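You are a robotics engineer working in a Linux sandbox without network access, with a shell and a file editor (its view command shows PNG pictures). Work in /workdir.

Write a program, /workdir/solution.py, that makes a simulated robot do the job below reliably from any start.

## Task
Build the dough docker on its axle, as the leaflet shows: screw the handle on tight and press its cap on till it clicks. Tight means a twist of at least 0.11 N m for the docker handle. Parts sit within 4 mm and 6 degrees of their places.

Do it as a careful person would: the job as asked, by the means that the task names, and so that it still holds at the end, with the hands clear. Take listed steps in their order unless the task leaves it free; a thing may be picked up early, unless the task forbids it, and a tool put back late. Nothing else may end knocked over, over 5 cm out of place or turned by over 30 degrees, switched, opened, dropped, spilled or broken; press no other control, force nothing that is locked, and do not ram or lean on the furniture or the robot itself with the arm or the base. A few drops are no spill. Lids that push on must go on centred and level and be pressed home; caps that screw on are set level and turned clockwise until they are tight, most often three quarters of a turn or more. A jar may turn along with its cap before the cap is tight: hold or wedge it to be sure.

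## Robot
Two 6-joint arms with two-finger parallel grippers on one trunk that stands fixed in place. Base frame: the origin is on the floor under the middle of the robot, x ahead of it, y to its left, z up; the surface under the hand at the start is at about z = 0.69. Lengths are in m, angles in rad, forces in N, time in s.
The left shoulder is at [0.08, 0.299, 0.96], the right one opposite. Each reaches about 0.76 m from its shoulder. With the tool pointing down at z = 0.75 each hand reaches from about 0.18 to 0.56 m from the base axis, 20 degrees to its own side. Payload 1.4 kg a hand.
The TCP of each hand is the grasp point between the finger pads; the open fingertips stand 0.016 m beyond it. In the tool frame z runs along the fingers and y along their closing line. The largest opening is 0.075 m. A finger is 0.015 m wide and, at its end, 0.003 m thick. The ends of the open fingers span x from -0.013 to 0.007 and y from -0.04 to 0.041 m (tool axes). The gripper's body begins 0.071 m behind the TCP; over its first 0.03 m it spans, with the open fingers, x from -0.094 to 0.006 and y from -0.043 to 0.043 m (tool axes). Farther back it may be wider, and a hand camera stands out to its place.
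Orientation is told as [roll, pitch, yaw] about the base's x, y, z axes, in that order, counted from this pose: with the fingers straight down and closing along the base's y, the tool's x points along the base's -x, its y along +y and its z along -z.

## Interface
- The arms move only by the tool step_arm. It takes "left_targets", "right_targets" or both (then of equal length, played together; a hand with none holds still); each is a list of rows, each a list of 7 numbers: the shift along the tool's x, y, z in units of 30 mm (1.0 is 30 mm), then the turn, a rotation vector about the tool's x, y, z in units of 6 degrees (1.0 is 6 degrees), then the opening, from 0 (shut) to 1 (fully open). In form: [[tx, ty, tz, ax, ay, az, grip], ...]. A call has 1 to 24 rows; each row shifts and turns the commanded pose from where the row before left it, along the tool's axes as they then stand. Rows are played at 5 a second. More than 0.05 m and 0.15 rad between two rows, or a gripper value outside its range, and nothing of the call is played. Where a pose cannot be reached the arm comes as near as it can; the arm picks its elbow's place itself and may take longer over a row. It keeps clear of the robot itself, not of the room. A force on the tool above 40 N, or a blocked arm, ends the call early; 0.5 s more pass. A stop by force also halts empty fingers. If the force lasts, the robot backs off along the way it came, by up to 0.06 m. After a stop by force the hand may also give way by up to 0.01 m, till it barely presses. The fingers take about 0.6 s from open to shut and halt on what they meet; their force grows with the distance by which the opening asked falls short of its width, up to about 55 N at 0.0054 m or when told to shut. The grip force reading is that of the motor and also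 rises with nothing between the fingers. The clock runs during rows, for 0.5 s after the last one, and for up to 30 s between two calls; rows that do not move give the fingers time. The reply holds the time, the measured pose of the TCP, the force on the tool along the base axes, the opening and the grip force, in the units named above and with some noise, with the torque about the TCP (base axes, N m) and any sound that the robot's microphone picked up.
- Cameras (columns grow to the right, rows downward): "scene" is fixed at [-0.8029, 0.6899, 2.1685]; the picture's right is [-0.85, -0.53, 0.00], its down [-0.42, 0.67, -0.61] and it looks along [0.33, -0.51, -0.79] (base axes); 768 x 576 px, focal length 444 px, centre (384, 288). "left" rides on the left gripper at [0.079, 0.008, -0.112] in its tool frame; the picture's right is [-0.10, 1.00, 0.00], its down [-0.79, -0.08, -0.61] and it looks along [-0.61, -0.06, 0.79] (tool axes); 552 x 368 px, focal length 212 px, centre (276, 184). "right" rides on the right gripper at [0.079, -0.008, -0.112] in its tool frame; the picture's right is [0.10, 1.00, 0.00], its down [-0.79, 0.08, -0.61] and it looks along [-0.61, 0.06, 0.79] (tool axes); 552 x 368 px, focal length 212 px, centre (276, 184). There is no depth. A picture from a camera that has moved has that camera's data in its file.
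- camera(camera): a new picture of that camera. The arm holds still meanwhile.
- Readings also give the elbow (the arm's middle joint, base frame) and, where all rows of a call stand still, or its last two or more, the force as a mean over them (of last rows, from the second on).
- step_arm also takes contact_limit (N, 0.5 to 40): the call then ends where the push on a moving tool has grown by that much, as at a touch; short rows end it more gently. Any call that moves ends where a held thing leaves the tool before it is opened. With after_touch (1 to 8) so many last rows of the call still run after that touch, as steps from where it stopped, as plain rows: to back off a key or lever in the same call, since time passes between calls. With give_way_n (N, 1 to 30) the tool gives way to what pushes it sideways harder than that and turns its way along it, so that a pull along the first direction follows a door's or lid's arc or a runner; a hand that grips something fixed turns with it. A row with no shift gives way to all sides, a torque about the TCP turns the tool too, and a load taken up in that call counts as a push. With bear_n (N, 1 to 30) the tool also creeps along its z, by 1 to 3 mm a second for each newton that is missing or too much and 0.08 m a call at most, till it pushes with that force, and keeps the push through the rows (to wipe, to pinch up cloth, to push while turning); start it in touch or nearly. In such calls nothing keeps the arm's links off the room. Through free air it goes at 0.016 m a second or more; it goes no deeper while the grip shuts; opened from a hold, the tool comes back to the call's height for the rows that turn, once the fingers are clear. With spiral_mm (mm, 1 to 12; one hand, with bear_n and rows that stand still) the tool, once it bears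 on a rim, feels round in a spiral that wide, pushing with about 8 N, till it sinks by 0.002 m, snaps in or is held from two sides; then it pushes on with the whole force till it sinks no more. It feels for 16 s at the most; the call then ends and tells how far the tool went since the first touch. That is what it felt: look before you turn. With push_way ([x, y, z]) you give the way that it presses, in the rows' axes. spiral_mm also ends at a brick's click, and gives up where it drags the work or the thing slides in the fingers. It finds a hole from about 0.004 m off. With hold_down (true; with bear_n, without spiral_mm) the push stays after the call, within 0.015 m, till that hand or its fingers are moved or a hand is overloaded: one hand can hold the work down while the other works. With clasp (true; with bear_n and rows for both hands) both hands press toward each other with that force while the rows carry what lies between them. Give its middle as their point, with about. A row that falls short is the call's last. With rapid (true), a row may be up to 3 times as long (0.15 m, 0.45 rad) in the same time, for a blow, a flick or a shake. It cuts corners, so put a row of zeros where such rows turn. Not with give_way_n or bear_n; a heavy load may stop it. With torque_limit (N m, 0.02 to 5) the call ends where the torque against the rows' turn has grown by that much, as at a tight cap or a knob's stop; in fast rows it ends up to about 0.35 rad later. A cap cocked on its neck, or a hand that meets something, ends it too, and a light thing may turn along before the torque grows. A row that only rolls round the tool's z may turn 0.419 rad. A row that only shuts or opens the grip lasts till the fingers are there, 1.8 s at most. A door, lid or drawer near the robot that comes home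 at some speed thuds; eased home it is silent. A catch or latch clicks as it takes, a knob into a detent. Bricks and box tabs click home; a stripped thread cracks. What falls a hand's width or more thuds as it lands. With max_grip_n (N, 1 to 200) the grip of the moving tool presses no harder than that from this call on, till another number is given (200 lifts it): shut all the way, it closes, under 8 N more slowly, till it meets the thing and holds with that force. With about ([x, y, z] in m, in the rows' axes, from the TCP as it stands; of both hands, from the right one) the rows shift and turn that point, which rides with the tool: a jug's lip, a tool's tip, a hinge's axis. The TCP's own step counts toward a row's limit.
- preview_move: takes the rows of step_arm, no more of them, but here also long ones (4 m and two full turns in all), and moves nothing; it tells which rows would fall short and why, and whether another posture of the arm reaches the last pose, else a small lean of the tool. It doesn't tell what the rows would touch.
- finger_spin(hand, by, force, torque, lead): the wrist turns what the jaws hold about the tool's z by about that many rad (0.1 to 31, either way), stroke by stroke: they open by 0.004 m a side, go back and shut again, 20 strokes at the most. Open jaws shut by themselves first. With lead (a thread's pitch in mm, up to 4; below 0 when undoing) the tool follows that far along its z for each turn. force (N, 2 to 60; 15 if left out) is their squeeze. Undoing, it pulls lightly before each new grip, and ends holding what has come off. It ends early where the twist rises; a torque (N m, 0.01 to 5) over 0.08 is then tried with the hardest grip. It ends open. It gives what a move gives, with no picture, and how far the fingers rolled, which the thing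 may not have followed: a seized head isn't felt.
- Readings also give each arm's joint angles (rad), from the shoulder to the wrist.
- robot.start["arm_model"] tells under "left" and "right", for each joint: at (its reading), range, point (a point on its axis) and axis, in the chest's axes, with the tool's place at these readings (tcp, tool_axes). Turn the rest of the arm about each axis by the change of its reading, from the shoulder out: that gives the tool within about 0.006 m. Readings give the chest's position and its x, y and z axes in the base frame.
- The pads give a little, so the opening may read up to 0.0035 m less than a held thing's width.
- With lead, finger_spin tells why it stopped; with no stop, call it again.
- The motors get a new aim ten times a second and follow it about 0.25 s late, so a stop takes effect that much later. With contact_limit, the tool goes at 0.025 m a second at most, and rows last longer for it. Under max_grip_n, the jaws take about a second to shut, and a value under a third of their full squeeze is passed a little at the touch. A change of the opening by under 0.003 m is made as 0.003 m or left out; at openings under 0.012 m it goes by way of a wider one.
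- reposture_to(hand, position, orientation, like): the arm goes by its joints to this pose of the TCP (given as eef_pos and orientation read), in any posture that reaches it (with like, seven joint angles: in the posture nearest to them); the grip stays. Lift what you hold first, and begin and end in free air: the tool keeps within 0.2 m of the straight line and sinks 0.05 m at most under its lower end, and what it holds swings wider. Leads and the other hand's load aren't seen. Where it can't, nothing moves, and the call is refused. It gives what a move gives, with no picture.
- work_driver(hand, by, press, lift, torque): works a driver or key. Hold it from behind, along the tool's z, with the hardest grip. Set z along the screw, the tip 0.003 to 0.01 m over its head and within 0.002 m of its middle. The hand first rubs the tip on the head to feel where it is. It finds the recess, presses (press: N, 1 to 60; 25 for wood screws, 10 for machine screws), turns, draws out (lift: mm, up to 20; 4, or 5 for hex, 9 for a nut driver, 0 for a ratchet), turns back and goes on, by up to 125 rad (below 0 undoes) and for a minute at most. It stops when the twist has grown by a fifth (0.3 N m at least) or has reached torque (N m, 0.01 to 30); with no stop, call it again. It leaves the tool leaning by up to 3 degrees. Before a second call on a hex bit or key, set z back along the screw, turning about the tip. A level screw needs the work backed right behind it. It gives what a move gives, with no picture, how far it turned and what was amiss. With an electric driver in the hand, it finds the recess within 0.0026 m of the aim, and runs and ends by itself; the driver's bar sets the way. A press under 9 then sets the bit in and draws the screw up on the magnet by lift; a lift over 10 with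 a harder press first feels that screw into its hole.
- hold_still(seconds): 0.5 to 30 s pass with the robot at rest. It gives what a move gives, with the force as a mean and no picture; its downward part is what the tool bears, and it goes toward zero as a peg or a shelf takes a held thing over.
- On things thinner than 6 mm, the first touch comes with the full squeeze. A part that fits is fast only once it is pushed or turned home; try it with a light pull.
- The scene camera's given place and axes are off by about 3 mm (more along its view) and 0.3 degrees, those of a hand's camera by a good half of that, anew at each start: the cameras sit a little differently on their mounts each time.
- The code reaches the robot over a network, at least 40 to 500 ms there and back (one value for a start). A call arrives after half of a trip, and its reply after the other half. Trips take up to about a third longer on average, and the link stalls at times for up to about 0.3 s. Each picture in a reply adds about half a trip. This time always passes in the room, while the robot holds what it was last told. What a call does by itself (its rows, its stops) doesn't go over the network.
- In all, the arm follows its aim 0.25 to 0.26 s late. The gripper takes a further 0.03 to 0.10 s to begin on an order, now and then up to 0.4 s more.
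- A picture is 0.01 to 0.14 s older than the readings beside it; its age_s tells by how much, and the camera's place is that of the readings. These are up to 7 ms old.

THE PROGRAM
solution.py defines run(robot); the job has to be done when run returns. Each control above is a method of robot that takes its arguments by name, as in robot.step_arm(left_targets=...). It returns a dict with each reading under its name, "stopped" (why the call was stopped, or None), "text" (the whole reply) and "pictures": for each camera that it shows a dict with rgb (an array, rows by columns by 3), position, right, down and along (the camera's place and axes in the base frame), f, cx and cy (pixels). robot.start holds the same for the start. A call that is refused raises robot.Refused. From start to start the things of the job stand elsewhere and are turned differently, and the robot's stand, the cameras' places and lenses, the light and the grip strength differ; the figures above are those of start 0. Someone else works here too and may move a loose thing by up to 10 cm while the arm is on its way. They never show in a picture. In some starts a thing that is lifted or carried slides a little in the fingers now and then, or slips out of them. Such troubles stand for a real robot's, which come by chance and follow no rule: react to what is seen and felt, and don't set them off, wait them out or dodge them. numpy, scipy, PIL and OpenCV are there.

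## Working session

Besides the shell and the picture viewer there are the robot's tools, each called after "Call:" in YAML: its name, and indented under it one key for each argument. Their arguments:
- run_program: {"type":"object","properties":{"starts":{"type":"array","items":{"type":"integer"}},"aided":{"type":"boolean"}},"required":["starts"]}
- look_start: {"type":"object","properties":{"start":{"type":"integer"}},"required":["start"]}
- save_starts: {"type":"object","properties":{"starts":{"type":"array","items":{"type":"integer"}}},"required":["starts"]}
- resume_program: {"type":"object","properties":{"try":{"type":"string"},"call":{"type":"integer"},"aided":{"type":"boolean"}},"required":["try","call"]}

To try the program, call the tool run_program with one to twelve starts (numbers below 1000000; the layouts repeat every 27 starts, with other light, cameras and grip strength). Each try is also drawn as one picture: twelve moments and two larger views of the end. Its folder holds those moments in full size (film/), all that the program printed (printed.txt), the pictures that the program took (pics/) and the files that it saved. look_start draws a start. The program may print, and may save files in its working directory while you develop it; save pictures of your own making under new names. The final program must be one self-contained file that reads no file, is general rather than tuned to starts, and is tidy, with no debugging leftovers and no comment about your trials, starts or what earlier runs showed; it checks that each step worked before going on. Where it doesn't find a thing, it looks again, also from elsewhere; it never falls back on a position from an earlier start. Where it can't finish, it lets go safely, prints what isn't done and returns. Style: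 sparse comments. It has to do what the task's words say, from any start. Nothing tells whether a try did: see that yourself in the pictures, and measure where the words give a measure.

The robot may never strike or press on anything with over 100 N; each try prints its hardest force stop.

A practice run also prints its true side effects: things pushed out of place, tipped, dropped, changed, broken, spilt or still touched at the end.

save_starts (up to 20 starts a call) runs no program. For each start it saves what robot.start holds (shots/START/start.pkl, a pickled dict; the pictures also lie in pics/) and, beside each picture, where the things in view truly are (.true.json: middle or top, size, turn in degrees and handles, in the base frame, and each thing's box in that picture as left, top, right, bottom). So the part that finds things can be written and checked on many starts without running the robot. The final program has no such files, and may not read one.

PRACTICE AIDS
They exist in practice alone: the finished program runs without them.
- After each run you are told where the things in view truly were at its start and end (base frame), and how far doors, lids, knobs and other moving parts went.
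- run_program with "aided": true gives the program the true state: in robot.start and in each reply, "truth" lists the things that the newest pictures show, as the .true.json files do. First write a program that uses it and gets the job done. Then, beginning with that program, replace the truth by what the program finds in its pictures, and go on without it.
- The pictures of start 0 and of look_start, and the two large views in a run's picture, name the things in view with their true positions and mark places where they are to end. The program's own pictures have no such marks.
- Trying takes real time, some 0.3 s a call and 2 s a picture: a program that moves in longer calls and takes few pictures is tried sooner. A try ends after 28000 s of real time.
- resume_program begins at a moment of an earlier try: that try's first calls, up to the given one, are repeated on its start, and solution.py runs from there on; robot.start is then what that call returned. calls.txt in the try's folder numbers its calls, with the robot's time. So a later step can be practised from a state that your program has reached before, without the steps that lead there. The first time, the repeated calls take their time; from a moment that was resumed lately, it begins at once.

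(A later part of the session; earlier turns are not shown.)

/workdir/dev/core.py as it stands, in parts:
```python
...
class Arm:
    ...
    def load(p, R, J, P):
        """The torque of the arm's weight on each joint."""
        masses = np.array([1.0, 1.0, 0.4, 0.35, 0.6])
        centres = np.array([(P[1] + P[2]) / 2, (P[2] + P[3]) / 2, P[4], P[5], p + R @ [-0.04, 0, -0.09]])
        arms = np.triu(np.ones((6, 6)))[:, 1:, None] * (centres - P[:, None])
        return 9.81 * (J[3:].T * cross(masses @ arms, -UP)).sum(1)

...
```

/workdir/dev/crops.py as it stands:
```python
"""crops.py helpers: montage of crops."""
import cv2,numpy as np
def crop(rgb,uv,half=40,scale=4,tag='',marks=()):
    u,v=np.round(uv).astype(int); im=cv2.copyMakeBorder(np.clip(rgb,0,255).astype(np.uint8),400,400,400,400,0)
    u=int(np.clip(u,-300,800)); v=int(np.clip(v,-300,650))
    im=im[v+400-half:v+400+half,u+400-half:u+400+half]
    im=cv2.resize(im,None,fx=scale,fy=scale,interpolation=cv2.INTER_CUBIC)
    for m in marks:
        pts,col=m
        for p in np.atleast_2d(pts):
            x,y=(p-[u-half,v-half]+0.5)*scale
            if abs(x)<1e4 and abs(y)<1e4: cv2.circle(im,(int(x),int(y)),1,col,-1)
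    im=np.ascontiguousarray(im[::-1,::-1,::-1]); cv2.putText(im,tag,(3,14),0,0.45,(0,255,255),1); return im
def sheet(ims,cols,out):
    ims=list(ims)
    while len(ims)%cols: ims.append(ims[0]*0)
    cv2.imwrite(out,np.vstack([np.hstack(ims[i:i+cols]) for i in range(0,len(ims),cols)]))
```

```bash
cd /workdir/dev; cat map.py vis.py
```

```text
class Picture:
    """A hand camera's picture with the pose that the arm's model gives for it."""

    FINGER = np.array([[.0045, 0, .017], [-.002, 0, .017], [.0045, .003, .017], [.005, .011, -.012], [.005, 0, -.012],
                       [-.016, 0, -.008], [-.016, .011, -.008], [.005, .028, -.034], [.005, 0, -.06],
                       [-.012, .038, -.06], [-.06, 0, -.06], [.005, .02, -.06]])

    def __init__(self, shot, arm, q):
        self.rgb = shot['rgb'].astype(np.float32)
        self.f, self.centre = shot['f'], np.array([shot['cx'], shot['cy']]) - 0.5
        self.arm, self.q, self.play = arm, q, arm.play.copy()
        self.seen, self.settled = [], False
        self.place()
        self.free = self.unmasked(arm.width)

    @cached_property
    def edges(self):
        light = np.log(self.rgb + 8)
        return np.tanh((light - smooth(light, self.free, 2.5)) / 0.15) * self.free[..., None]

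    @cached_property
    def slopes(self):
        fields = np.dstack([np.log(self.rgb + 8).mean(2), 2 * warmth(self.rgb)])
        return np.dstack(np.gradient(cv2.GaussianBlur(fields, (0, 0), 0.6), axis=(1, 0)))

    def forget(self):
        self.rgb = self.edges = self.slopes = self.free = None

    def place(self):
        self.tcp, self.tool, self.J, self.p, self.R, self.terms = self.arm.model(self.q, self.play)

    def unmasked(self, width):
        mask = np.zeros(self.rgb.shape[:2], np.uint8)
        for sign in (-1, 1):
            uv = self.pixels(self.tcp + ((self.FINGER + [0, width / 2, 0]) * [1, sign, 1]) @ self.tool.T)
            for part in (uv[:7], uv[3:]):
                cv2.fillConvexPoly(mask, cv2.convexHull(np.round(part).astype(np.int32)), 1)
        mask[255:, 105:460] = 1
        return cv2.dilate(mask, np.ones((7, 7), np.uint8)) == 0

    def hide(self, points):
        if ((points - self.p) @ self.R[:, 2]).min() > 0.01:
            hull = cv2.convexHull(np.round(np.clip(self.pixels(points), -9999, 9999)).astype(np.int32))
            self.free = cv2.fillConvexPoly(self.free.astype(np.uint8), hull, 0) > 0

    def pixels(self, points):
        X = (np.asarray(points) - self.p) @ self.R
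        return self.centre + self.f * X[..., :2] / np.maximum(X[..., 2:], 1e-3)

    def rays(self, uv):
        uv = (np.asarray(uv, float) - self.centre) / self.f
        return np.concatenate([uv, np.ones_like(uv[..., :1])], -1) @ self.R.T

    def hit(self, uv, z):
        d = self.rays(uv)
        return self.p + d * ((z - self.p[2]) / d[..., 2:])

    def shows(self, points):
        u, v = np.moveaxis(np.round(self.pixels(points)).astype(int), -1, 0)
        height, width = self.free.shape
        inside = (u >= 0) & (u < width) & (v >= 0) & (v < height)
        return inside & self.free[v % height, u % width]

    def warmth_at(self, points):
        u, v = np.moveaxis(np.round(self.pixels(points)).astype(int), -1, 0)
        height, width = self.free.shape
        return warmth(self.rgb[v % height, u % width])


class Mark:
    """A thing's place in the map."""

    def __init__(self, kind, p, spread):
        self.kind, self.p = kind, np.array(p, float)
        self.prior, self.spread = self.p.copy(), np.array(spread, float)
        self.here, self.up, self.spin, self.hits, self.failures = True, np.eye(3), 0.0, 0, 0


class Touch:
    """A point of the tool that bears on something of known height."""

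    def __init__(self, arm, point, z):
        self.arm, self.q, self.play, self.point, self.z = arm, arm.q, arm.play.copy(), point, z

    def excess(self):
        """How much too high the arm's model has the point, and how that changes with its terms."""
        p, R, *_, terms = self.arm.model(self.q, self.play)
        return (p + R @ self.point)[2] - self.z, np.r_[UP, cross(R @ self.point, UP)] @ terms[:, :-6]


class Map:
    """Fits both arms' error terms and all marks to every picture and touch so far."""

    JITTER = 0.0012

    def __init__(self, arms):
        self.arms, self.marks, self.pictures, self.touches = arms, [], [], []
        self.cover = np.eye(2 * Arm.TERMS)

    def add(self, kind, p, spread=(0.05, 0.05, 2e-4)):
        mark = Mark(kind, p, spread)
        mark.column = len(self.cover)
        self.marks.append(mark)
        self.cover = np.pad(self.cover, (0, 3))
        self.cover[-3:, -3:] = np.diag(mark.spread ** 2)
        return mark

    def of(self, kind):
        return [m for m in self.marks if m.kind == kind and m.here]

    def record(self, picture, mark, find):
        picture.seen.append((mark, find.uv, 0.6 if mark.kind in SOLIDS else 0.1 + 0.55 * find.misfit))
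        mark.hits += 1
        if mark.kind in PERIODS:
            mark.spin = find.spin

    def keep(self, picture):
        self.pictures.append(picture)
        for old in self.pictures[-21:-20]:
            old.forget()
        self.adjust(3 if len(self.pictures) < 15 else 1)

    def feel(self, touch):
        """Take a touch in, unless it is far off; returns the height that the model still has too much there."""
        if abs(touch.excess()[0]) > 0.008:
            return 0.0
        self.touches.append(touch)
        self.adjust(2)
        return touch.excess()[0]

    def expect(self, picture, marks):
        """Pixels of the marks, their change with all unknowns, and the scatter from the joints' jitter."""
        P = np.array([m.p for m in marks])
        X = (P - picture.p) @ picture.R
        D = picture.f / X[:, 2, None, None] * (picture.R.T[:2] - X[:, :2, None] / X[:, 2, None, None] * picture.R[:, 2])
        by_twist = np.concatenate([-D, cross(D, (P - picture.tcp)[:, None])], 2).reshape(-1, 6)
        A = np.zeros((2 * len(marks), len(self.cover)))
        first = self.arms.index(picture.arm) * Arm.TERMS
        A[:, first:first + Arm.TERMS] = by_twist @ picture.terms
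        for i, mark in enumerate(marks):
            A[2 * i:2 * i + 2, mark.column:mark.column + 3] = D[i]
        jitter = self.JITTER * by_twist @ picture.J
        return picture.pixels(P).ravel(), A, jitter @ jitter.T

    def adjust(self, rounds=1):
        for _ in range(rounds):
            spread = np.concatenate([np.ones(2 * Arm.TERMS)] + [m.spread for m in self.marks])
            H = np.diag(spread ** -2.0)
            g = -np.concatenate([a.theta for a in self.arms] + [m.p - m.prior for m in self.marks]) / spread ** 2
            for picture in self.pictures:
                if not picture.seen:
                    continue
                picture.place()
                marks, uv, sigma = zip(*picture.seen)
                expected, A, jitter = self.expect(picture, marks)
                error, noise = np.ravel(uv) - expected, np.repeat(sigma, 2) ** 2
                rest = noise * np.linalg.solve(jitter + np.diag(noise), error)
                picture.error = error
                if picture.settled:
                    noise = noise * np.repeat(1 + (rest ** 2 / noise).reshape(-1, 2).sum(1) / 8, 2)
                picture.settled = True
                weighted = np.linalg.solve(jitter + np.diag(noise), A).T
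                H += weighted @ A
                g += weighted @ error
            for touch in self.touches:
                excess, row = touch.excess()
                terms = self.arms.index(touch.arm) * Arm.TERMS + np.arange(len(row))
                weighted = row / (0.0005 ** 2 + excess ** 2 / 16)
                H[np.ix_(terms, terms)] += np.outer(weighted, row)
                g[terms] -= weighted * excess
            self.cover = np.linalg.inv(H)
            step = self.cover @ g
            for i, arm in enumerate(self.arms):
                arm.theta = arm.theta + step[i * Arm.TERMS:(i + 1) * Arm.TERMS]
            for mark in self.marks:
                mark.p += step[mark.column:mark.column + 3]
        for picture in self.pictures[-20:]:
            picture.place()

    def match(self, picture, finds):
        """Pairs of find and mark that agree with one another and with what is known."""
        marks = [m for m in self.marks if m.here and (m.p - picture.p) @ picture.R[:, 2] > 0.03]
        if not marks or not finds:
            return {}
        expected, A, jitter = self.expect(picture, marks)
        cover = A @ self.cover @ A.T + 4 * jitter + np.eye(len(A))
        uv = np.array([f.uv for f in finds])
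        alike = np.array([[f.kind == m.kind for m in marks] for f in finds])
        index = np.arange(len(marks))

        def gaps(mean, cover, allowed):
            blocks = cover.reshape(len(marks), 2, len(marks), 2)[index, :, index]
            d = uv[:, None] - mean.reshape(-1, 2)
            return np.where(allowed, np.einsum('fmi,mij,fmj->fm', d, np.linalg.inv(blocks), d), np.inf)

        def grow(i, j):
            mean, C, allowed, pairs, score = expected, cover, alike.copy(), {}, 0.0
            gap = gaps(mean, C, allowed)
            while gap[i, j] < 25:
                pairs[i], score = marks[j], score + 30 - gap[i, j]
                allowed[i], allowed[:, j] = False, False
                two = slice(2 * j, 2 * j + 2)
                gain = C[:, two] @ np.linalg.inv(C[two, two])
                mean, C = mean + gain @ (uv[i] - mean[two]), C - gain @ C[two] + 1e-6 * np.eye(len(C))
                gap = gaps(mean, C, allowed)
                i, j = np.unravel_index(gap.argmin(), gap.shape)
            return score, pairs

        first = gaps(expected, cover, alike)
        seeds = [np.unravel_index(k, first.shape) for k in np.argsort(first, axis=None)[:12]]
        return max((grow(i, j) for i, j in seeds), key=lambda result: result[0])[1]


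# Outer radius, bore radius and thickness of the flat parts.
SHAPES = {'wheel': (0.0171, 0.0054, 0.009), 'spacer': (0.0129, 0.0053, 0.008),
          'flange': (0.02, 0.0054, 0.009), 'cap': (0.0127, 0.0, 0.012)}
PIN_RADIUS, PIN_PITCH, BLUE = 0.028, np.pi / 6, -0.24


def reach_of(kind):
    return PIN_RADIUS if kind == 'wheel' else SHAPES[kind][0]


def warmth(rgb):
    return np.log((rgb[..., 0] + 8) / (rgb[..., 2] + 8))


def soft(inside, blur):
    """Share of each pixel that lies where the field is positive."""
    gy, gx = np.gradient(inside)
    return 0.5 + 0.5 * np.tanh(0.85 * inside / (np.hypot(gx, gy) + 1e-9) / blur)


def circle(radius, heights, count=16):
    return np.array([radius * heading(a) + z * UP for a in np.arange(count) * 2 * np.pi / count for z in heights])


def draw_part(kind, eye, rays, spin, blur):
    """Cover of a flat part's faces in a patch of pixels, seen from eye in the part's axes."""
    radius, bore, height = SHAPES[kind]
    slope = (rays[..., 0] + 1j * rays[..., 1]) / np.minimum(rays[..., 2], -0.05)
    mid = eye[0] + 1j * eye[1] - eye[2] * slope
    high, low = mid + slope * height / 2, mid - slope * height / 2
    t = np.clip((high * np.conj(high - low)).real / (np.abs(high - low) ** 2 + 1e-12), 0, 1)
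    top = soft(radius - np.abs(high), blur)
    side = np.maximum(soft(radius - np.abs(high + t * (low - high)), blur) - top, 0)
    faces = []
    if kind == 'wheel':
        back = np.exp(-1j * (np.round((np.angle(mid) - spin) / PIN_PITCH) * PIN_PITCH + spin))
        at, way = mid * back, slope * back
        off = np.abs(at.imag) / np.sqrt(1 + way.imag ** 2)
        out = PIN_RADIUS - at.real + way.real * way.imag * at.imag / (1 + way.imag ** 2)
        inside = np.minimum(0.001 + 0.12 * out - off, out) / np.abs(np.gradient(mid, axis=1))
        pins = (0.5 + 0.5 * np.tanh(0.85 * inside / blur)) * (1 - top) * (1 - side * soft(radius - np.abs(mid), blur))
        side = side * (1 - pins)
        faces.append(pins)
    if bore:
        hole = soft(bore - np.abs(high), blur)
        through = np.minimum(hole, soft(bore - np.abs(low), blur))
        top = top - hole
        faces += [through, hole - through]
    return [top, side] + faces


def smooth(image, weight, sigma):
    """Local mean of the image over the weighted pixels."""
    total = np.dstack([image * weight[..., None], weight]).astype(np.float32)
    total = cv2.GaussianBlur(total, (0, 0), sigma) + 0.003 * np.float32(cv2.mean(total)[:total.shape[2]])
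    return total[..., :-1] / (total[..., -1:] + 1e-9)


class Patch:
    """The unmasked pixels round some points, to be explained as coloured layers before a smooth background."""

    def __init__(self, picture, points):
        self.picture, size = picture, np.array(picture.free.shape[::-1])
        uv = picture.pixels(points)
        low = np.clip(np.floor(uv.min(0) - 3), 0, size - 3).astype(int)
        high = np.clip(np.ceil(uv.max(0) + 4), low + 3, size).astype(int)
        self.box = np.s_[low[1]:high[1], low[0]:high[0]]
        self.uv = np.dstack(np.mgrid[self.box][::-1])
        hull = np.zeros(self.uv.shape[:2], np.uint8)
        cv2.fillConvexPoly(hull, cv2.convexHull(np.round(np.clip(uv - low, -999, 999)).astype(np.int32)), 1)
        self.use = (cv2.dilate(hull, np.ones((5, 5), np.uint8)) > 0) & picture.free[self.box]
        self.size, self.image, self.rays = self.use.sum(), picture.rgb[self.box], picture.rays(self.uv)
        self.sigma = 1.5 + 0.015 * np.sqrt(self.size)

    def draw(self, kind, p, up, spin, blur):
        return draw_part(kind, (self.picture.p - p) @ up, self.rays @ up, spin, blur)

    def explain(self, layers):
        self.ground = np.maximum(1 - sum(layers), 0)
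        rest = self.image.copy()
        for cover in (layers[0], self.ground):
            rest -= cover[..., None] * smooth(self.image, np.square(cover * cover) * self.use, self.sigma)
        A, rest = np.stack([cover[self.use] for cover in layers], 1), rest[self.use]
        self.rest = rest - A @ np.linalg.solve(A.T @ A + 1e-2 * np.eye(A.shape[1]), A.T @ rest)
        return self.rest.ravel()

    def misfit(self):
        """The share of the patch's detail that the layers leave unexplained."""
        rest = np.zeros_like(self.image)
        rest[self.use] = self.rest
        left, detail = [(image - smooth(image, self.use, self.sigma))[self.use].std() for image in (rest, self.image)]
        return left / (detail + 1e-6)

    def colours(self, cover):
        return self.image[self.use & (cover >= 0.8 * cover[self.use].max())]

    def seek(self, layers, reach):
        """How well, and at which shift in pixels, the layers' edges agree best with the picture's."""
        rows, columns = self.box
        edges = np.pad(self.picture.edges, ((reach, reach), (reach, reach), (0, 0)))
        window = edges[rows.start:rows.stop + 2 * reach, columns.start:columns.stop + 2 * reach]
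        score = 0.0
        for cover in (sum(layers), layers[0]):
            cover = cover.astype(np.float32)
            pattern = cover - cv2.GaussianBlur(cover, (0, 0), 2.5)
            for channel in cv2.split(window):
                score = score + cv2.matchTemplate(channel, pattern, cv2.TM_CCORR) ** 2 / (np.square(pattern).sum() + 1)
        _, best, _, place = cv2.minMaxLoc(score)
        return best, np.array(place) - reach


def descend(residual, v, rounds=10):
    """Robust Gauss-Newton on parameters that are scaled to about a pixel each."""
    def cost(r):
        return np.sqrt(1 + (r / 10) ** 2).sum()

    v = np.array(v, float)
    r = residual(v)
    for _ in range(rounds):
        J = np.stack([(residual(v + 0.02 * e) - r) / 0.02 for e in np.eye(len(v))], 1)
        weighted = J.T / np.sqrt(1 + (r / 10) ** 2)
        step = -np.linalg.solve(weighted @ J + 1e-3 * np.eye(len(v)), weighted @ r)
        step *= min(1, 2 / (np.abs(step).max() + 1e-9))
        for stride in (2.0, 0.9, 0.3):
            tried = residual(v + stride * step)
            if cost(tried) < cost(r):
                v, r = v + stride * step, tried
                break
        else:
            break
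        if np.abs(step).max() < 0.03:
            break
    residual(v)
    return v


class Find:
    """A thing fitted to a picture near p: in its own plane, or also in distance and in tilt about a given axis."""

    def __init__(self, picture, kind, p, up=np.eye(3), reach=0.004, spin=None, depth=False, hinge=None):
        self.kind, self.p, self.up, self.spin, self.misfit = kind, p, up, spin or 0.0, 9.0
        bounds = circle(reach_of(kind) + 0.005, (-0.007, 0.007)) @ up.T
        patch = Patch(picture, p + bounds)
        if patch.size < 50:
            return
        distance = norm(p - picture.p)
        pixel = max(distance / picture.f, 0.0007)
        spins = [self.spin] if spin is not None or kind != 'wheel' else np.arange(6) * PIN_PITCH / 6
        tries = [(*patch.seek(patch.draw(kind, p, up, s, 0.9), int(reach / pixel) + 2), s) for s in spins]
        _, shift, spin = max(tries, key=lambda result: result[0])
        ray = picture.rays(picture.pixels(p) + shift)
        p = picture.p + ray * (distance / norm(ray) if depth else (p - picture.p) @ up[:, 2] / (ray @ up[:, 2]))
        patch = self.patch = Patch(picture, p + bounds)
        if patch.size < 50:
            return
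        ways = np.array([up[:, 0], up[:, 1], 3 * (p - picture.p) / distance]) * pixel

        def residual(v):
            shape = np.r_[v[2:], 0, 0]
            self.p, self.spin = p + shape[:3] @ ways, spin + 0.05 * v[1]
            self.up = up if hinge is None else rot(0.04 * shape[3] * hinge) @ up
            self.layers = patch.draw(kind, self.p, self.up, self.spin, 0.9 * np.exp(0.3 * v[0]))
            return np.r_[patch.explain(self.layers), 10 * v[0], 3 * shape[3]]

        descend(residual, np.zeros(4 + depth + (hinge is not None)))
        self.misfit, self.uv = patch.misfit(), picture.pixels(self.p)
        self.colour, self.side = [np.median(patch.colours(cover), 0) for cover in self.layers[:2]]
        ground = patch.colours(patch.ground)
        self.ground = np.median(ground[warmth(ground) >= np.median(warmth(ground))], 0)

    def plausible(self, limit=0.78):
        if self.misfit > limit or warmth(self.ground) - warmth(self.colour) < 0.12:
            return False
        if self.kind == 'spacer':
            return min(warmth(self.colour), warmth(self.side)) < BLUE
        return -0.3 < warmth(self.colour) < 0.4 and (self.colour.sum() < 0.6 * self.ground.sum()) == (self.kind == 'cap')


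def from_above(picture, z, cell=0.002):
    """The picture redrawn on a level plane: colours, validity and the place of each cell."""
    steps = np.arange(-0.48, 0.48, cell, dtype=np.float32)
    places = np.stack(np.meshgrid(picture.p[0] + steps, picture.p[1] + steps, [z]), -1)[:, :, 0]
    uv = picture.pixels(places).astype(np.float32)
    valid = cv2.remap(picture.free.astype(np.float32), uv, None, cv2.INTER_NEAREST) > 0
    valid &= norm(places - picture.p) < min(0.55, 3.2 * (picture.p[2] - z))
    x, y, width, height = cv2.boundingRect(valid.astype(np.uint8))
    box = np.s_[y:y + max(height, 2), x:x + max(width, 2)]
    return cv2.remap(picture.rgb, uv[box], None, cv2.INTER_LINEAR), valid[box], places[box]


def candidates(picture):
    """Places on the board where a ring of one colour stands out from the wood round it."""
    cell = 0.002
    rgb, valid, places = from_above(picture, BOARD + 0.008, cell)
    fields = (np.dstack([warmth(rgb), np.log(rgb.mean(2) + 8), np.ones(valid.shape)]) * valid[..., None]).astype(np.float32)
    distance = np.hypot(*np.mgrid[-18:19, -18:19]) * cell

    def mean(inner, outer):
        kernel = ((distance >= inner) & (distance <= outer)).astype(np.float32)
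        total = cv2.filter2D(fields, -1, kernel / kernel.sum(), borderType=cv2.BORDER_CONSTANT)
        return total[..., 0] / (total[..., 2] + 1e-3), total[..., 1] / (total[..., 2] + 1e-3), total[..., 2]

    found = []
    for kinds, ring, beyond in ((['spacer'], (0.005, 0.012), (0.016, 0.022)), (['cap'], (0, 0.012), (0.016, 0.022)),
                                (['wheel', 'flange'], (0.007, 0.018), (0.028, 0.036))):
        warm, light, share = mean(*ring)
        around, lit, shown = mean(*beyond)
        if kinds == ['spacer']:
            score = (around - warm - 0.4) * (warm < -0.15)
        elif kinds == ['cap']:
            score = (lit - light - 0.3) * (warm > -0.3) * (around - warm > 0.1)
        else:
            score = (around - warm + 0.5 * (light - lit) - 0.12) * (np.abs(warm) < 0.45) * (lit - light < 0.4)
        score = (score * (share > 0.8) * (shown > 0.55) * (around > 0.12)).astype(np.float32)
        for v, u in np.argwhere((score > 0.05) & (score == cv2.dilate(score, np.ones((19, 19), np.uint8)))):
            if all(norm(places[v, u] - other) > 0.02 for _, other in found):
                found.append((kinds, places[v, u]))
    return found


def pierced(picture, top):
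    """Whether a bore shows at this place, which tells a part from the rim of the board."""
    near = top + np.array([[x, y, 0] for x in np.arange(-3, 4) for y in np.arange(-3, 4)]) * 0.002
    uv = picture.pixels(near[:, None] + np.vstack([np.zeros(3), circle(0.011, [0], 8)])).astype(np.float32)
    light = np.log(cv2.remap(picture.rgb[..., 2], uv, None, cv2.INTER_LINEAR, borderMode=cv2.BORDER_REPLICATE) + 8)
    return (np.sort(light[:, 1:], 1)[:, 1] - light[:, 0]).max() > 0.12


def find_parts(picture, most=40, near=None):
    near = picture.p if near is None else near
    finds = []
    likely = [(kinds, top) for kinds, top in candidates(picture) if len(kinds) == 1 or pierced(picture, top)]
    for kinds, top in sorted(likely, key=lambda c: norm(c[1] - near))[:most]:
        tries = [Find(picture, k, np.r_[top[:2], BOARD + SHAPES[k][2] / 2]) for k in kinds]
        best = min(tries, key=lambda f: f.misfit)
        if best.plausible() and all(norm(best.p - f.p) > 0.015 for f in finds):
            finds.append(best)
    return finds
```

```bash
cd /workdir/dev; cat solid.py; ls ../runs | tail -20; cat pics.py replay.py harness.py
```

```text
def square(half, corner, heights):
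    return np.array([np.sqrt(2) * (half - corner) * heading(a) + corner * heading(a + b) + z * UP
                     for a in np.pi / 4 + np.arange(4) * np.pi / 2 for b in np.linspace(-1, 1, 4) * np.pi / 4 for z in heights])


# Convex pieces from the top down, each with the weight of its outline.
SOLIDS = {
    'handle': [(circle(0.0076, [0.035]), 1), (circle(0.0076, [0.035, 0.027]), 1), (square(0.0126, 0.0062, [0.027]), 1),
               (square(0.0126, 0.0062, [0.027, -0.029]), 1), (circle(0.012, [-0.029, -0.035]), 0.7)],
    'tip': [(np.vstack([circle(0.003, [0]), circle(0.004, [-0.002, -0.012])]), 3), (circle(0.0048, [-0.012, -0.04]), 1)],
    'block': [(circle(0.0048, [0.16, 0.0275]), 1), (circle(0.0125, [0.0275]), 1), (square(0.038, 0.0005, [0]), 0.5),
              (square(0.038, 0.0005, [0, -0.045]), 1)]}
SOLIDS['rod'], SOLIDS['mounted'] = SOLIDS['block'][:2], SOLIDS['handle']


def contour(picture, kind, p, axes):
    """Pixels, normals and weights along the visible outlines of a solid's pieces."""
    samples, fronts = [], []
    for points, weight in SOLIDS[kind][::1 if (picture.p - p) @ axes[:, 2] > 0 else -1]:
        uv = picture.pixels(p + points @ axes.T)
        hull = uv[cv2.convexHull(uv.astype(np.float32), returnPoints=False)[:, 0]]
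        edges = np.vstack([hull[1:], hull[:1]]) - hull
        lengths = norm(edges) + 1e-9
        inward, ends = edges[:, ::-1] * [-1, 1] / lengths[:, None], np.cumsum(lengths)
        along = (np.arange(60) + 0.5) / 60 * ends[-1]
        k = np.searchsorted(ends, along)
        at = hull[k] + edges[k] * (1 - (ends[k] - along) / lengths[k])[:, None]
        shown = np.full(60, weight * ends[-1])
        for normals, offsets in fronts:
            shown *= np.clip(-(at @ normals.T - offsets).min(1) - 0.2, 0, 1)
        fronts.append((inward, (inward * hull).sum(1)))
        samples.append(np.column_stack([at, inward[k], shown]))
    samples = np.vstack(samples).astype(np.float32)
    return samples[samples[:, 4] > 0]


def edginess(picture, samples, shifts, faint=0.04):
    """For each shift, how well the picture's edges run along the contour: 0 to 1."""
    uv = (samples[:, :2] + shifts[:, None]).astype(np.float32)
    slopes = cv2.remap(picture.slopes, uv, None, cv2.INTER_CUBIC if len(shifts) == 1 else cv2.INTER_LINEAR)
    normal, other = samples[:, 2], samples[:, 3]
    a, b, c, d = np.moveaxis(slopes, -1, 0)
    across = np.square(a * normal + c * other) + np.square(b * normal + d * other)
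    sharp = np.sqrt(across) / (np.sqrt(3 * (a * a + b * b + c * c + d * d) - 2 * across) + faint)
    free = cv2.remap(picture.free.view(np.uint8), uv, None, cv2.INTER_NEAREST)
    return np.where(free, sharp, 0.02 / (0.02 + faint)) @ samples[:, 4] / samples[:, 4].sum()


class Outline:
    """A solid fitted to a picture's edges near p: level, or with a hinge sliding along its axis and tipping about p."""

    def __init__(self, picture, kind, p, up=np.eye(3), reach=0.004, spin=None, hinge=None):
        self.kind, still = kind, np.zeros((1, 2))
        span = int(reach * picture.f / norm(p - picture.p)) + 1
        shifts = np.mgrid[-span:span + 1, -span:span + 1].reshape(2, -1).T
        shifts = shifts[norm(shifts) <= span]

        def pose(v):
            axes = up if hinge is None else rot(0.04 * v[3] * hinge) @ up
            normal = axes[:, 2] if hinge is None else cross(axes[:, 2], hinge)
            ray = picture.rays(picture.pixels(p) + v[:2])
            return picture.p + ray * ((p - picture.p) @ normal) / (ray @ normal), axes, 0.1 * v[2]

        def score(v, shifts=still, faint=0.15):
            at, axes, turn = pose(v)
            self.samples = contour(picture, kind, at, axes @ rot([0, 0, turn]))
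            return edginess(picture, self.samples, shifts, faint)

        tries = []
        for turn, tip in itertools.product(np.arange(8) * np.pi / 16 if spin is None else [spin], [0] if hinge is None else range(-8, 9)):
            scores = score(np.r_[0, 0, turn / 0.1, tip], shifts, 0.04)
            tries.append((scores.max(), np.r_[shifts[scores.argmax()], turn / 0.1, tip]))
        free = np.eye(4)[[True, True, spin is None, hinge is not None]]
        ways = [a + b for a, b in itertools.combinations([0 * free[0], *free, *-free], 2) if (a + b).any()]
        results = []
        for _, v in sorted(tries, key=lambda t: -t[0])[:2]:
            best = score(v)[0]
            for step in (0.8, 0.3, 0.1):
                for _ in range(8):
                    better, moved = max(((score(v + step * way)[0], v + step * way) for way in ways), key=lambda t: t[0])
                    if better <= best:
                        break
                    best, v = better, moved
            results.append((best, v))
        v = max(results, key=lambda t: t[0])[1]
        self.p, self.up, self.spin = pose(v)
        self.misfit, self.uv = 1 - score(v, faint=0.04)[0], picture.pixels(self.p)


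def scan(pictures, kind, z, wood, taken=(), up=np.eye(3)):
    """Where a solid, wooden at these points, stands out best in all the pictures together, and by how much."""
    cell, tile = 0.003, 20
    places = np.stack(np.meshgrid(0.12 + cell * np.arange(200), -0.6 + cell * np.arange(440), [z]), -1)[:, :, 0]
    total, count, strange = np.zeros((3, *places.shape[:2]), np.float32)
    for picture in pictures:
        shown = picture.shows(places) & (norm(places - picture.p) < 0.6)
        scores = np.zeros_like(total)
        for row, column in itertools.product(range(0, 440, tile), range(0, 200, tile)):
            box = np.s_[row:row + tile, column:column + tile]
            if shown[box].any():
                here = places[box][shown[box]]
                samples = contour(picture, kind, here.mean(0), up)[::3]
                scores[box][shown[box]] = edginess(picture, samples, picture.pixels(here) - picture.pixels(here.mean(0)))
        scores = cv2.dilate(scores, np.ones((3, 3), np.uint8))[..., None]
        total += shown * (scores - smooth(scores, shown, 6))[..., 0]
        count += shown
        strange += shown * (picture.shows(places[:, :, None] + wood) & (picture.warmth_at(places[:, :, None] + wood) < 0.3)).mean(2)
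    total = cv2.GaussianBlur(total / (count + 2), (0, 0), 0.8)
    total[strange > 0.2 * count] = 0
    for p, radius in taken:
        total[norm(places[..., :2] - p[:2]) < radius] = 0
    return places.reshape(-1, 3)[total.argmax()], total.max()
010_start27
011_start27
012_start27
013_start27
014_start1
015_start0
015_start1
016_start1
016_start2
016_start3
016_start4
017_start1
017_start2
017_start3
017_start4
017_start5
017_start7
018_start0
019_start1
019_start3
"""pics.py RUN out cols scale l,t,r,b calls...: montage of logged pictures (turned upright)."""
import sys,pickle,glob,cv2,numpy as np
run=glob.glob('/workdir/runs/%s*'%sys.argv[1])[0]; L=pickle.load(open(run+'/log.pkl','rb'))
cols=int(sys.argv[3]); sc=float(sys.argv[4]); l,t,r,b=map(int,sys.argv[5].split(',')); ims=[]; ids=[]
for a in sys.argv[6:]:
    if '-' in a: x,y=map(int,a.split('-')); ids+=range(x,min(y+1,len(L)))
    else: ids.append(int(a))
for i in ids:
    if L[i][0]!='camera': continue
    for k,c in L[i][2]['pictures'].items():
        im=cv2.imdecode(c['rgb'],1)[t:b,l:r][::-1,::-1,::-1]
        im=cv2.resize(np.ascontiguousarray(im),None,fx=sc,fy=sc,interpolation=cv2.INTER_CUBIC)
        cv2.putText(im,'%d%s'%(i,k[0]),(3,14),0,0.5,(0,255,255),1); ims.append(im)
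while len(ims)%cols: ims.append(ims[0]*0)
cv2.imwrite(sys.argv[2],np.vstack([np.hstack(ims[i:i+cols]) for i in range(0,len(ims),cols)]))
"""replay.py RUN [upto]: runs solution.py against the logged replies (as long as the calls agree)."""
import sys,pickle,numpy as np,cv2
class End(BaseException): pass
class Replay:
    class Refused(Exception): pass
    def __init__(s,run,upto=1e9):
        s.L=pickle.load(open(run+'/log.pkl','rb')); s.start=s.L[0][2]; s.i=0; s.upto=upto; s.extra=0
    def __getattr__(s,n):
        def kind(n,kw):
            if n!='step_arm': return n
            side='left' if 'left_targets' in kw else 'right'
            return side+('move' if np.abs(np.array(kw[side+'_targets'])[:,:6]).max()>0 else 'jaws')
        def g(**kw):
            want=kind(n,kw)
            if s.i+1>=len(s.L) or s.i>=s.upto: raise End('end of log')
            if want.endswith('move') and kind(*s.L[s.i+1][:2])!=want:
                s.extra=s.__dict__.get('extra',0)+1
                if s.extra>12: raise End('diverged at %d'%s.i)
                return [r for m,k,r in s.L[1:s.i+1] if m=='step_arm'][-1]
            s.extra=0; s.i+=1
            while kind(*s.L[s.i][:2])!=want and kind(*s.L[s.i][:2]).endswith('move'): s.i+=1
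            m,k,r=s.L[s.i]
            if kind(m,k)!=want: raise End('call %d differs: %s, logged %s'%(s.i,want,kind(m,k)))
            r=dict(r)
            if r.get('pictures'): r['pictures']={a:dict(c,rgb=cv2.imdecode(c['rgb'],1)) for a,c in r['pictures'].items()}
            return r
        return g
def load(src='/workdir/solution.py'):
    G={'__name__':'sol'}; exec(compile(open(src).read(),src,'exec'),G); G['Rec'].save=lambda s:None; return G
if __name__=='__main__':
    import os,glob
    run=glob.glob('/workdir/runs/%s*'%sys.argv[1])[0]; os.chdir('/tmp'); G=load()
    try: G['run'](Replay(run,int(sys.argv[2]) if len(sys.argv)>2 else 1e9))
    except End as e: print(e)
"""Pictures of a logged run with a map fitted to them and tied to the truth."""
import sys,pickle,glob,os,time
sys.path.insert(0,'/workdir/dev')
from crops import *
exec(''.join(open('/workdir/dev/%s.py'%n).read() for n in('core','map','vis','solid')))
NM={'pin wheel':'wheel','spacer ring':'spacer','end flange':'flange','handle cap':'cap','docker handle':'handle','docker axle':'axle'}
np.set_printoptions(precision=4,suppress=True,linewidth=200)
class Rb: pass
def pictures(run):
    L=pickle.load(open(glob.glob('/workdir/runs/%s*'%run)[0]+'/log.pkl','rb'))
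    rb=Rb(); rb.start=L[0][2]; arms=[Arm(rb,'left'),Arm(rb,'right')]; out=[]
    for i,(n,kw,r) in enumerate(L):
        if n=='camera' and kw['camera']!='scene':
            a=arms[kw['camera']=='right']; c=r['pictures'][a.side]
            rb.camera=lambda camera:{'pictures':{camera:dict(c,rgb=cv2.imdecode(c['rgb'],1))}}
            p=a.shoot(); p.i=i; p.width=a.width; p.truth=[dict(t,kind=NM[t['name']]) for t in r.get('truth') or [] if t['name'] in NM]; out.append(p)
        elif n!='start' and 'left_eef_pos' in r or n!='start' and 'right_eef_pos' in r:
            for a in arms:
                if a.side+'_targets' in kw or kw.get('hand')==a.side: a.read(r)
    return arms,out
def calibrated(run):
    f='/tmp/cal_%s.pkl'%run; arms,P=pictures(run)
    if os.path.exists(f): th=pickle.load(open(f,'rb'))
    else:
        M=Map(arms)
        for p in P:
            p.place()
            for t in p.truth:
                c=np.array(t['centre'])
                if t['kind'] in SHAPES and c[2]<0.712 and not any(norm(m.p-c)<0.0015 for m in M.marks):
                    for m in M.marks:
                        if norm(m.p-c)<0.015: m.here=False
                    c[2]=BOARD+SHAPES[t['kind']][2]/2; M.add(t['kind'],c,(4e-4,4e-4,2e-4))
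            F=[f for f in find_parts(p) if p.width>0.045 or norm(f.uv-p.pixels(p.tcp))>45]
            for k,m in M.match(p,F).items(): p.seen.append((m,F[k].uv,0.15+0.6*F[k].misfit))
            M.pictures.append(p); M.adjust(2)
        M.adjust(3); th=[a.theta for a in arms]; pickle.dump(th,open(f,'wb'))
    for a,t in zip(arms,th): a.theta=t
    for p in P: p.place()
    return arms,P
def outline(p,f):
    if isinstance(f,Outline): return f.samples[:,:2],(255,0,0)
    pts=[]
    for c in f.layers:
        m=cv2.resize(c,None,fx=4,fy=4)>0.5; e=m&~cv2.erode(m.astype(np.uint8),np.ones((3,3))).astype(bool)
        pts.append((np.argwhere(e)[::7,::-1]+0.5)/4-0.5+f.patch.uv[0,0])
    return np.vstack(pts),(255,0,0)
```

```bash
cd /workdir; cat /tmp/lay.py; echo ------; cat /tmp/t11.py; ls shots/8 shots/8/pics; python3 - <<'E'
import json,glob,numpy as np
for s in range(27):
    T={}
    for f in glob.glob('/workdir/shots/%d/pics/*.true.json'%s)+glob.glob('/workdir/shots/%d/*.true.json'%s):
        d=json.load(open(f))
        for t in (d if isinstance(d,list) else d.get('things',[])):
            T[(t['name'],tuple(np.round(t['centre'],3)))]=t
    odd=[(t['name'],t['centre'],t['tilt']) for t in T.values() if t['name'] in('pin wheel','spacer ring','end flange','handle cap','docker handle') and (abs(t['tilt'])>1 or t['centre'][2]<0.704)]
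    ax=[t['centre'] for t in T.values() if t['name']=='docker axle']
    print(s,len(T),ax,odd)
E
```

```text
import pickle,re,sys,glob,json,os,time
sys.path.insert(0,'/workdir/dev'); from replay import *
G=load(); globals().update({k:v for k,v in G.items() if k[0]!='_'})
NM={'pin wheel':'wheel','spacer ring':'spacer','end flange':'flange','handle cap':'cap','docker handle':'handle'}
np.set_printoptions(precision=3,suppress=True,linewidth=200)
class Rb:
    def note(s,*a): pass
    def truth_near(s,p): return ''
def layout(st):
    T=[]
    for s in [k for k in range(200) if k%27==st]:
      for f in glob.glob(f'/workdir/shots/{s}/pics/*.true.json'):
        for t in json.load(open(f))['things']:
            if t['name'] in NM and all(norm(np.array(t['centre'])-u['centre'])>0.01 for u in T): T.append(t)
    fl=max([t['centre'] for t in T if t['name']=='end flange'],key=lambda c:c[1])
    return T,np.array([fl[0]+0.105,fl[1]-0.035,0.919])
def setup(st):
    rb=Rb(); rb.start=pickle.load(open(f'/workdir/shots/{st}/start.pkl','rb')); T,axle=layout(st)
    job=Job(rb)
    for a in job.arms: a.q=np.r_[-0.5,Room.TUCKED,1.57,0]
    for t in T:
        m=job.map.add(NM[t['name']],t['centre']); m.spin=np.radians(t['yaw']); m.tilt=t['tilt']
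        if m.kind=='handle': job.room.posts['handle']=(m.p,0.018,BOARD+0.07)
    m=job.map.add('cap',np.r_[axle[:2]+[-0.032,-0.141],0.708]); m.tilt=0
    job.eyes.tip=job.map.add('tip',axle); job.room.block=job.map.add('block',np.r_[axle[:2],BLOCK]); job.room.posts['axle']=(axle,0.012,TIP)
    return job
------
from lay import *
for st in map(int,sys.argv[1:]) if len(sys.argv)>1 else range(27):
    job=setup(st); tip=job.eyes.tip.p; t0=time.time(); o=''; bad=''
    for kind in STACK+['handle','cap']:
        try: mark,arm,yaw,lean=job.choose(kind)
        except Trouble as t:
            for m in job.map.of(kind): bad+='\n     %s %s rel %s gap %.1f tilt %s'%(kind,m.p[:2],(m.p-tip)[:2],job.plan(m)[0]*1e3,m.tilt)
            job.eyes.forget(job.map.of(kind)[0]); o+=' !'; continue
        gap=job.leeway(arm,mark,tool(yaw,lean)); job.eyes.forget(mark)
        held=Held(kind,grip_point(kind),tool(0,lean).T); o+=' %s%s%d'%(kind[0],arm.side[0].upper(),round(lean*10))+('(%.0f)'%(gap*1e3))*int(gap<ROOMY)
        if arm is job.right or job.over_axle(held) is None:
            arm.held=held
            try:
                m,y=job.free_spot(arm); job.staged=m; o+='>'; g=job.stance(job.left,m,job.lean_for(kind))[0]
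                if g<0.02: o+='(%.0f)'%(g*1e3)
            except Trouble: o+='>NONE'
            arm.held=None
        if kind in SHAPES and kind!='cap':
            job.eyes.top+=2*half(kind); job.room.posts['stack']=(tip,PIN_RADIUS,job.eyes.top)
    print(st,tip[:2],o,'| lean',job.lean_for('wheel'),job.lean_for('handle'),job.lean_for('cap'),job.staged and job.staged.p[:2],'%.0fs'%(time.time()-t0),bad,flush=True)
shots/8:
pics
start.pkl

shots/8/pics:
000_left.json
000_left.png
000_left.true.json
000_right.json
000_right.png
000_right.true.json
000_scene.json
000_scene.png
000_scene.true.json
0 16 [] []
1 16 [] []
2 16 [] []
3 16 [] []
4 16 [] []
5 16 [] []
6 16 [] []
7 16 [] []
8 16 [] [('pin wheel', [0.564, 0.419, 0.701], 22)]
9 16 [] []
10 16 [] [('pin wheel', [0.664, 0.301, 0.701], 21)]
11 16 [] []
12 16 [] []
13 16 [] []
14 16 [] []
15 16 [] []
16 16 [] []
17 16 [] []
18 16 [] []
19 16 [] []
20 16 [] []
21 16 [] [('pin wheel', [0.653, 0.312, 0.705], 30)]
22 16 [] []
23 16 [] []
24 16 [] []
25 16 [] []
26 16 [] []
```

```bash
cd /workdir/dev; time python3 /tmp/t11.py 2>&1 | cut -c1-260 | head -60
```

```text
0 [0.409 0.14 ]  fL4 wL4 sL4 wL4 sL4 wL4 sL4 wL4 sL4 wL4 sL4 wL4 sR4> wL4 fL4 hR4> cL4 | lean 0.38 0.38 0.38 [ 0.319 -0.02 ] 0s 
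1 [0.459 0.04 ]  fL4 wL4 sR4> wL4 sR4> wL4 sR4> wL4 sR4> wL4 sR4> wL4 sR4> wL5 fL4 hR4> cL4 | lean 0.38 0.45 0.45 [0.349 0.   ] 1s 
2 [0.459 0.04 ]  fL4 wL4 sL5 wL4 sR4> wL4 sR4> wL4 sR4> wL4 sR4> wL4 sR4> wL4 fL4 hR4> cL4 | lean 0.38 0.45 0.45 [0.349 0.   ] 1s 
3 [0.459 0.14 ]  fL4 wL4 sL5 wL4 sL5 wL4 sL4 wL4 sR4> wL4 sR4> wL4 sR4> wL4 fL4 hR4> cL4 | lean 0.38 0.38 0.38 [ 0.349 -0.   ] 1s 
4 [ 0.459 -0.01 ]  fL4 wL4 sL6 wL4 sR4> wL4 sR4> wL4 sR4> wL4 sR4> wL4 sR4> wL4 fL4 hR4> cL6 | lean 0.45 0.59 0.59 [0.349 0.01 ] 1s 
5 [0.409 0.14 ]  fL4 wL4 sL4 wL4 sL4 wL4 sL4 wL4 sL4 wL4 sL4 wL4 sR4> wL4 fL4 hR4> cL4 | lean 0.38 0.38 0.38 [ 0.319 -0.02 ] 0s 
6 [0.509 0.14 ]  fL4 wL4 sL4 wL4 sL6 wL4 sL5 wL4 sR6> wL4 sR4> wL7 sR7(15)> wL4 fL4 hR4> cL4 | lean 0.38 0.45 0.45 [ 0.359 -0.   ] 1s 
7 [0.459 0.04 ]  fL4 wL4 sR4> wL4 sR4> wL4 sR4> wL4 sR4> wL4 sR4> wL4 sR4> wL4 fL4 hR4> cL4 | lean 0.38 0.45 0.45 [0.349 0.   ] 1s 
8 [0.359 0.14 ]  fL4 wL5 sL4 wL4 sL4 wL4 sL4 wL4 sL4 wL4 sL4 wL4 sL5 wL4 fL4 hR4> cL4 | lean 0.38 0.38 0.38 [ 0.389 -0.04 ] 1s 
9 [0.409 0.14 ]  fL4 wL4 sL3 wL4 sL4 wL4 sL4 wL4 sL4 wL4 sL4 wL4 sR4> wL4 fL4 hR4> cL4 | lean 0.38 0.38 0.38 [ 0.319 -0.02 ] 1s 
10 [ 0.459 -0.01 ]  fL4 wL4 sR5> wL4 sR4> wL4 sR4> wL4 sR4> wL4 sR4> wL4 sR4> wL6 fL4 hR4> cL6 | lean 0.45 0.59 0.59 [0.349 0.01 ] 1s 
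11 [0.409 0.14 ]  fL4 wL5 sL4 wL4 sL4 wL4 sL4 wL4 sL4 wL4 sL4 wL4 sR4> wL4 fL4 hR4> cL4 | lean 0.38 0.38 0.38 [ 0.319 -0.02 ] 0s 
12 [0.359 0.19 ]  fL4 wL4 sL4 wL4 sL4 wL4 sL4 wL4 sL4 wL4 sL4 wL4 sL4 ! fL4 hL5 cL4 | lean 0.38 0.38 0.38 None 2s 
     wheel [0.2   0.344] rel [-0.159  0.154] gap -4.4 tilt 0
13 [0.509 0.09 ]  fL4 wL4 sL5 wL4 sR6> wL4 sR4> wL4 sR5> wL4 sR4> wL4 sR7> wL5 fL4 hR4> cL5 | lean 0.38 0.52 0.52 [ 0.359 -0.01 ] 1s 
14 [0.459 0.04 ]  fL4 wL4 sL4 wL4 sR4> wL4 sR4> wL4 sR4> wL4 sR4> wL4 sR4> wL4 fL4 hR4> cL4 | lean 0.38 0.45 0.45 [0.349 0.   ] 1s 
15 [0.459 0.09 ]  fL4 wL4 sR5> wL4 sR5> wL4 sL5 wL4 sR4> wL4 sR4> wL5 sR4> wL4 fL4 hR4> cL4 | lean 0.38 0.38 0.38 [ 0.349 -0.01 ] 1s 
16 [0.459 0.09 ]  fL4 wL4 sR5> wL4 sR5> wL4 sL5 wL4 sR4> wL4 sR4> wL4 sR4> wL6 fL4 hR4> cL4 | lean 0.38 0.38 0.38 [ 0.349 -0.01 ] 1s 
17 [0.459 0.09 ]  fL4 wL4 sR5> wL4 sL5 wL4 sR4> wL4 sR4> wL4 sR4> wL4 ! wL4 fL4 hR4> cL4 | lean 0.38 0.38 0.38 [ 0.349 -0.01 ] 7s 
     spacer [0.53  0.088] rel [ 0.071 -0.002] gap 0.5 tilt 0
18 [0.409 0.14 ]  fL4 wL4 sL5 wL4 sL4 wL4 sL4 wL4 sL4 wL4 sL4 wL4 sR4> wL4 fL4 hR4> cL4 | lean 0.38 0.38 0.38 [ 0.319 -0.02 ] 1s 
19 [0.359 0.14 ]  fL4 wL4 sL4 wL4 sL4 wL4 sL4 wL4 sL4 wL4 sL4 wL4 sL5 wL4 fL4 hR4> cL4 | lean 0.38 0.38 0.38 [ 0.389 -0.04 ] 1s 
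20 [0.409 0.14 ]  fL4 wL4 sL4 wL4 sL4 wL4 sL4 wL4 sL4 wL4 sL4 wL4 sR4> wL4 fL4 hR4> cL4 | lean 0.38 0.38 0.38 [ 0.319 -0.02 ] 0s 
21 [ 0.459 -0.01 ]  fL4 wL6 sL4 wL4 sR4> wL4 sR4> wL4 sR4> wL4 sR4> wL6 sR4> wL4 fL4 hR4> cL6 | lean 0.45 0.59 0.59 [0.349 0.01 ] 1s 
22 [0.459 0.04 ]  fL4 wL4 sR4> wL4 sR4> wL4 sR4> wL4 sR4> wL4 sR4> wL4 sR4> wL4 fL4 hR4> cL4 | lean 0.38 0.45 0.45 [0.349 0.   ] 1s 
23 [0.459 0.14 ]  fL4 wL4 sL4 wL4 sL5 wL4 sL4 wL4 sR4> wL4 sR4> wL5 sR4> wL4 fL4 hR4> cL4 | lean 0.38 0.38 0.38 [ 0.349 -0.   ] 1s 
24 [0.409 0.14 ]  fL4 wL4 sL4 wL4 sL4 wL4 sL4 wL4 sL4 wL4 sL4 wL4 sR4> wL4 fL4 hR4> cL4 | lean 0.38 0.38 0.38 [ 0.319 -0.02 ] 0s 
25 [0.409 0.14 ]  fL4 wL4 sL5 wL4 sL4 wL4 sL4 wL4 sL4 wL4 sL4 wL4 sR4> wL4 fL4 hR4> cL4 | lean 0.38 0.38 0.38 [ 0.319 -0.02 ] 1s 
26 [0.459 0.14 ]  fL4 wL4 sL5 wL4 sL4 wL4 sR4> wL4 sR4> wL4 sR4> wL6 ! wL4 fL4 hR4> cL4 | lean 0.38 0.38 0.38 [ 0.349 -0.   ] 7s 
     spacer [0.512 0.128] rel [ 0.053 -0.012] gap -8.2 tilt 0
real	0m33.383s
user	0m33.478s
sys	0m0.065s
```

Call:
look_start:
  start: 8

```text
clock: 0.0
left_eef_pos: [0.3266, 0.2238, 0.9684]
left_orientation: [0.005, -0.002, -0.012]
left_contact_force: [-0.6, 1.1, -0.3]
left_ft_torque: [0.0, 0.02, 0.0]
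left_width: 0.0749
left_grip_force: 0.2
left_joint angles: [0.244, 0.182, 0.0, 1.674, 1.286, 1.576, 0.232]
left_elbow: [0.126, 0.284, 1.22]
right_eef_pos: [0.2651, -0.054, 0.9687]
right_orientation: [0.0, 0.0, 0.017]
right_contact_force: [0.1, 0.3, 0.3]
right_ft_torque: [-0.05, 0.04, -0.01]
right_width: 0.0749
right_grip_force: 0.0
right_joint angles: [0.78, 0.302, 0.0, 1.522, 1.318, 1.571, 0.763]
right_elbow: [0.13, -0.231, 1.212]
chest position: [-0.0002, 0.0, 0.96]
chest axes: [[1.0, -0.0004, 0.0], [0.0004, 1.0, 0.0], [0.0, 0.0, 1.0]]
pictures: runs/020_start8/pics/000_scene.png, runs/020_start8/pics/000_right.png, runs/020_start8/pics/000_left.png
```

```bash
cd /workdir; python3 - <<'E'
import cv2,numpy as np,json
ims=[]
for s in (8,10,21,12,17,26):
    im=cv2.imread(f'shots/{s}/pics/000_scene.png')
    T=json.load(open(f'shots/{s}/pics/000_scene.true.json'))['things']
    B=np.array([t['box'] for t in T if t['name'] in('pin wheel','spacer ring','end flange','docker handle')])
    c=((B[:,:2].min(0)+B[:,2:].max(0))/2).astype(int)
    crop=im[max(c[1]-65,0):c[1]+65,c[0]-100:c[0]+100]
    crop=cv2.resize(crop,(700,455),interpolation=cv2.INTER_CUBIC); cv2.putText(crop,str(s),(5,20),0,0.7,(0,255,255),2); ims.append(crop)
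cv2.imwrite('/tmp/v133.png',np.vstack([np.hstack(ims[i:i+2]) for i in (0,2,4)]))
ims=[cv2.resize(cv2.imread(f'shots/{s}/pics/000_left.png')[::-1,::-1],None,fx=1.3,fy=1.3) for s in (8,10,21,12)]
cv2.imwrite('/tmp/v134.png',np.vstack([np.hstack(ims[i:i+2]) for i in (0,2)]))
E
cat shots/8/pics/000_scene.true.json | head -c 2500
```

```text
{"time_s": 0.0, "things": [{"name": "end flange", "centre": [0.254, 0.175, 0.706], "size": [0.04, 0.038, 0.009], "yaw": -90.0, "tilt": 0, "foot_top_z": [0.702, 0.711]}, {"name": "pin wheel", "centre": [0.49, 0.227, 0.706], "size": [0.056, 0.056, 0.009], "yaw": 62.0, "tilt": 0, "foot_top_z": [0.702, 0.711], "box": [144, 292, 157, 300]}, {"name": "spacer ring", "centre": [0.469, 0.03, 0.706], "size": [0.026, 0.025, 0.008], "yaw": -56.0, "tilt": 0, "foot_top_z": [0.702, 0.71]}, {"name": "pin wheel", "centre": [0.564, 0.419, 0.701], "size": [0.056, 0.056, 0.009], "yaw": -125.0, "tilt": 22, "foot_top_z": [0.683, 0.72], "box": [93, 307, 107, 313]}, {"name": "spacer ring", "centre": [0.459, -0.04, 0.706], "size": [0.026, 0.025, 0.008], "yaw": -22.0, "tilt": 0, "foot_top_z": [0.702, 0.71]}, {"name": "pin wheel", "centre": [0.274, 0.446, 0.706], "size": [0.056, 0.056, 0.009], "yaw": 34.0, "tilt": 0, "foot_top_z": [0.702, 0.711], "box": [120, 339, 136, 349]}, {"name": "spacer ring", "centre": [0.474, -0.11, 0.706], "size": [0.026, 0.025, 0.008], "yaw": 12.0, "tilt": 0, "foot_top_z": [0.702, 0.71]}, {"name": "pin wheel", "centre": [0.251, 0.351, 0.706], "size": [0.056, 0.056, 0.009], "yaw": -52.0, "tilt": 0, "foot_top_z": [0.702, 0.711]}, {"name": "spacer ring", "centre": [0.346, 0.004, 0.706], "size": [0.026, 0.025, 0.008], "yaw": 150.0, "tilt": 0, "foot_top_z": [0.702, 0.71]}, {"name": "pin wheel", "centre": [0.384, 0.365, 0.706], "size": [0.056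, 0.056, 0.009], "yaw": 63.0, "tilt": 0, "foot_top_z": [0.702, 0.711], "box": [126, 317, 141, 326]}, {"name": "spacer ring", "centre": [0.379, -0.05, 0.706], "size": [0.026, 0.025, 0.008], "yaw": 80.0, "tilt": 0, "foot_top_z": [0.702, 0.71]}, {"name": "pin wheel", "centre": [0.37, 0.533, 0.706], "size": [0.056, 0.056, 0.009], "yaw": 89.0, "tilt": 0, "foot_top_z": [0.702, 0.711], "box": [87, 339, 102, 348]}, {"name": "spacer ring", "centre": [0.394, -0.12, 0.706], "size": [0.026, 0.025, 0.008], "yaw": 114.0, "tilt": 0, "foot_top_z": [0.702, 0.71]}, {"name": "pin wheel", "centre": [0.37, 0.214, 0.706], "size": [0.056, 0.056, 0.009], "yaw": -139.0, "tilt": 0, "foot_top_z": [0.702, 0.711]}, {"name": "end flange", "centre": [0.254, 0.095, 0.706], "size": [0.04, 0.038, 0.009], "yaw": 148.0, "tilt": 0, "foot_top_z": [0.702, 0.711]}, {"name": "docker handle", "centre": [0.434, -0.185, 0.737], "size": [0.027, 0.027, 0.07], "yaw": -90.0, "tilt": 0, "foot_top_z": [0.702, 0.772], "box": [233, 250, 242, 265]}]}Traceback (most recent call last):
  File "<stdin>", line 6, in <module>
KeyError: 'box'
```

View /tmp/v133.png

```text
The path /tmp/v133.png does not exist. Please provide a valid path.
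```

View /tmp/v134.png

```text
The path /tmp/v134.png does not exist. Please provide a valid path.
```

```bash
cd /workdir; python3 - <<'E'
import cv2,numpy as np,json
ims=[]
for s in (8,10,21,12,17,26):
    im=cv2.imread(f'shots/{s}/pics/000_scene.png')
    crop=im[200:400,20:320]
    crop=cv2.resize(crop,(720,480),interpolation=cv2.INTER_CUBIC); cv2.putText(crop,str(s),(5,20),0,0.7,(0,255,255),2); ims.append(crop)
cv2.imwrite('/tmp/v133.png',np.vstack([np.hstack(ims[i:i+2]) for i in (0,2,4)]))
ims=[cv2.resize(cv2.imread(f'shots/{s}/pics/000_left.png')[::-1,::-1],None,fx=1.3,fy=1.3) for s in (8,10,21,12)]
cv2.imwrite('/tmp/v134.png',np.vstack([np.hstack(ims[i:i+2]) for i in (0,2)]))
E
```

```text
(no output)
```

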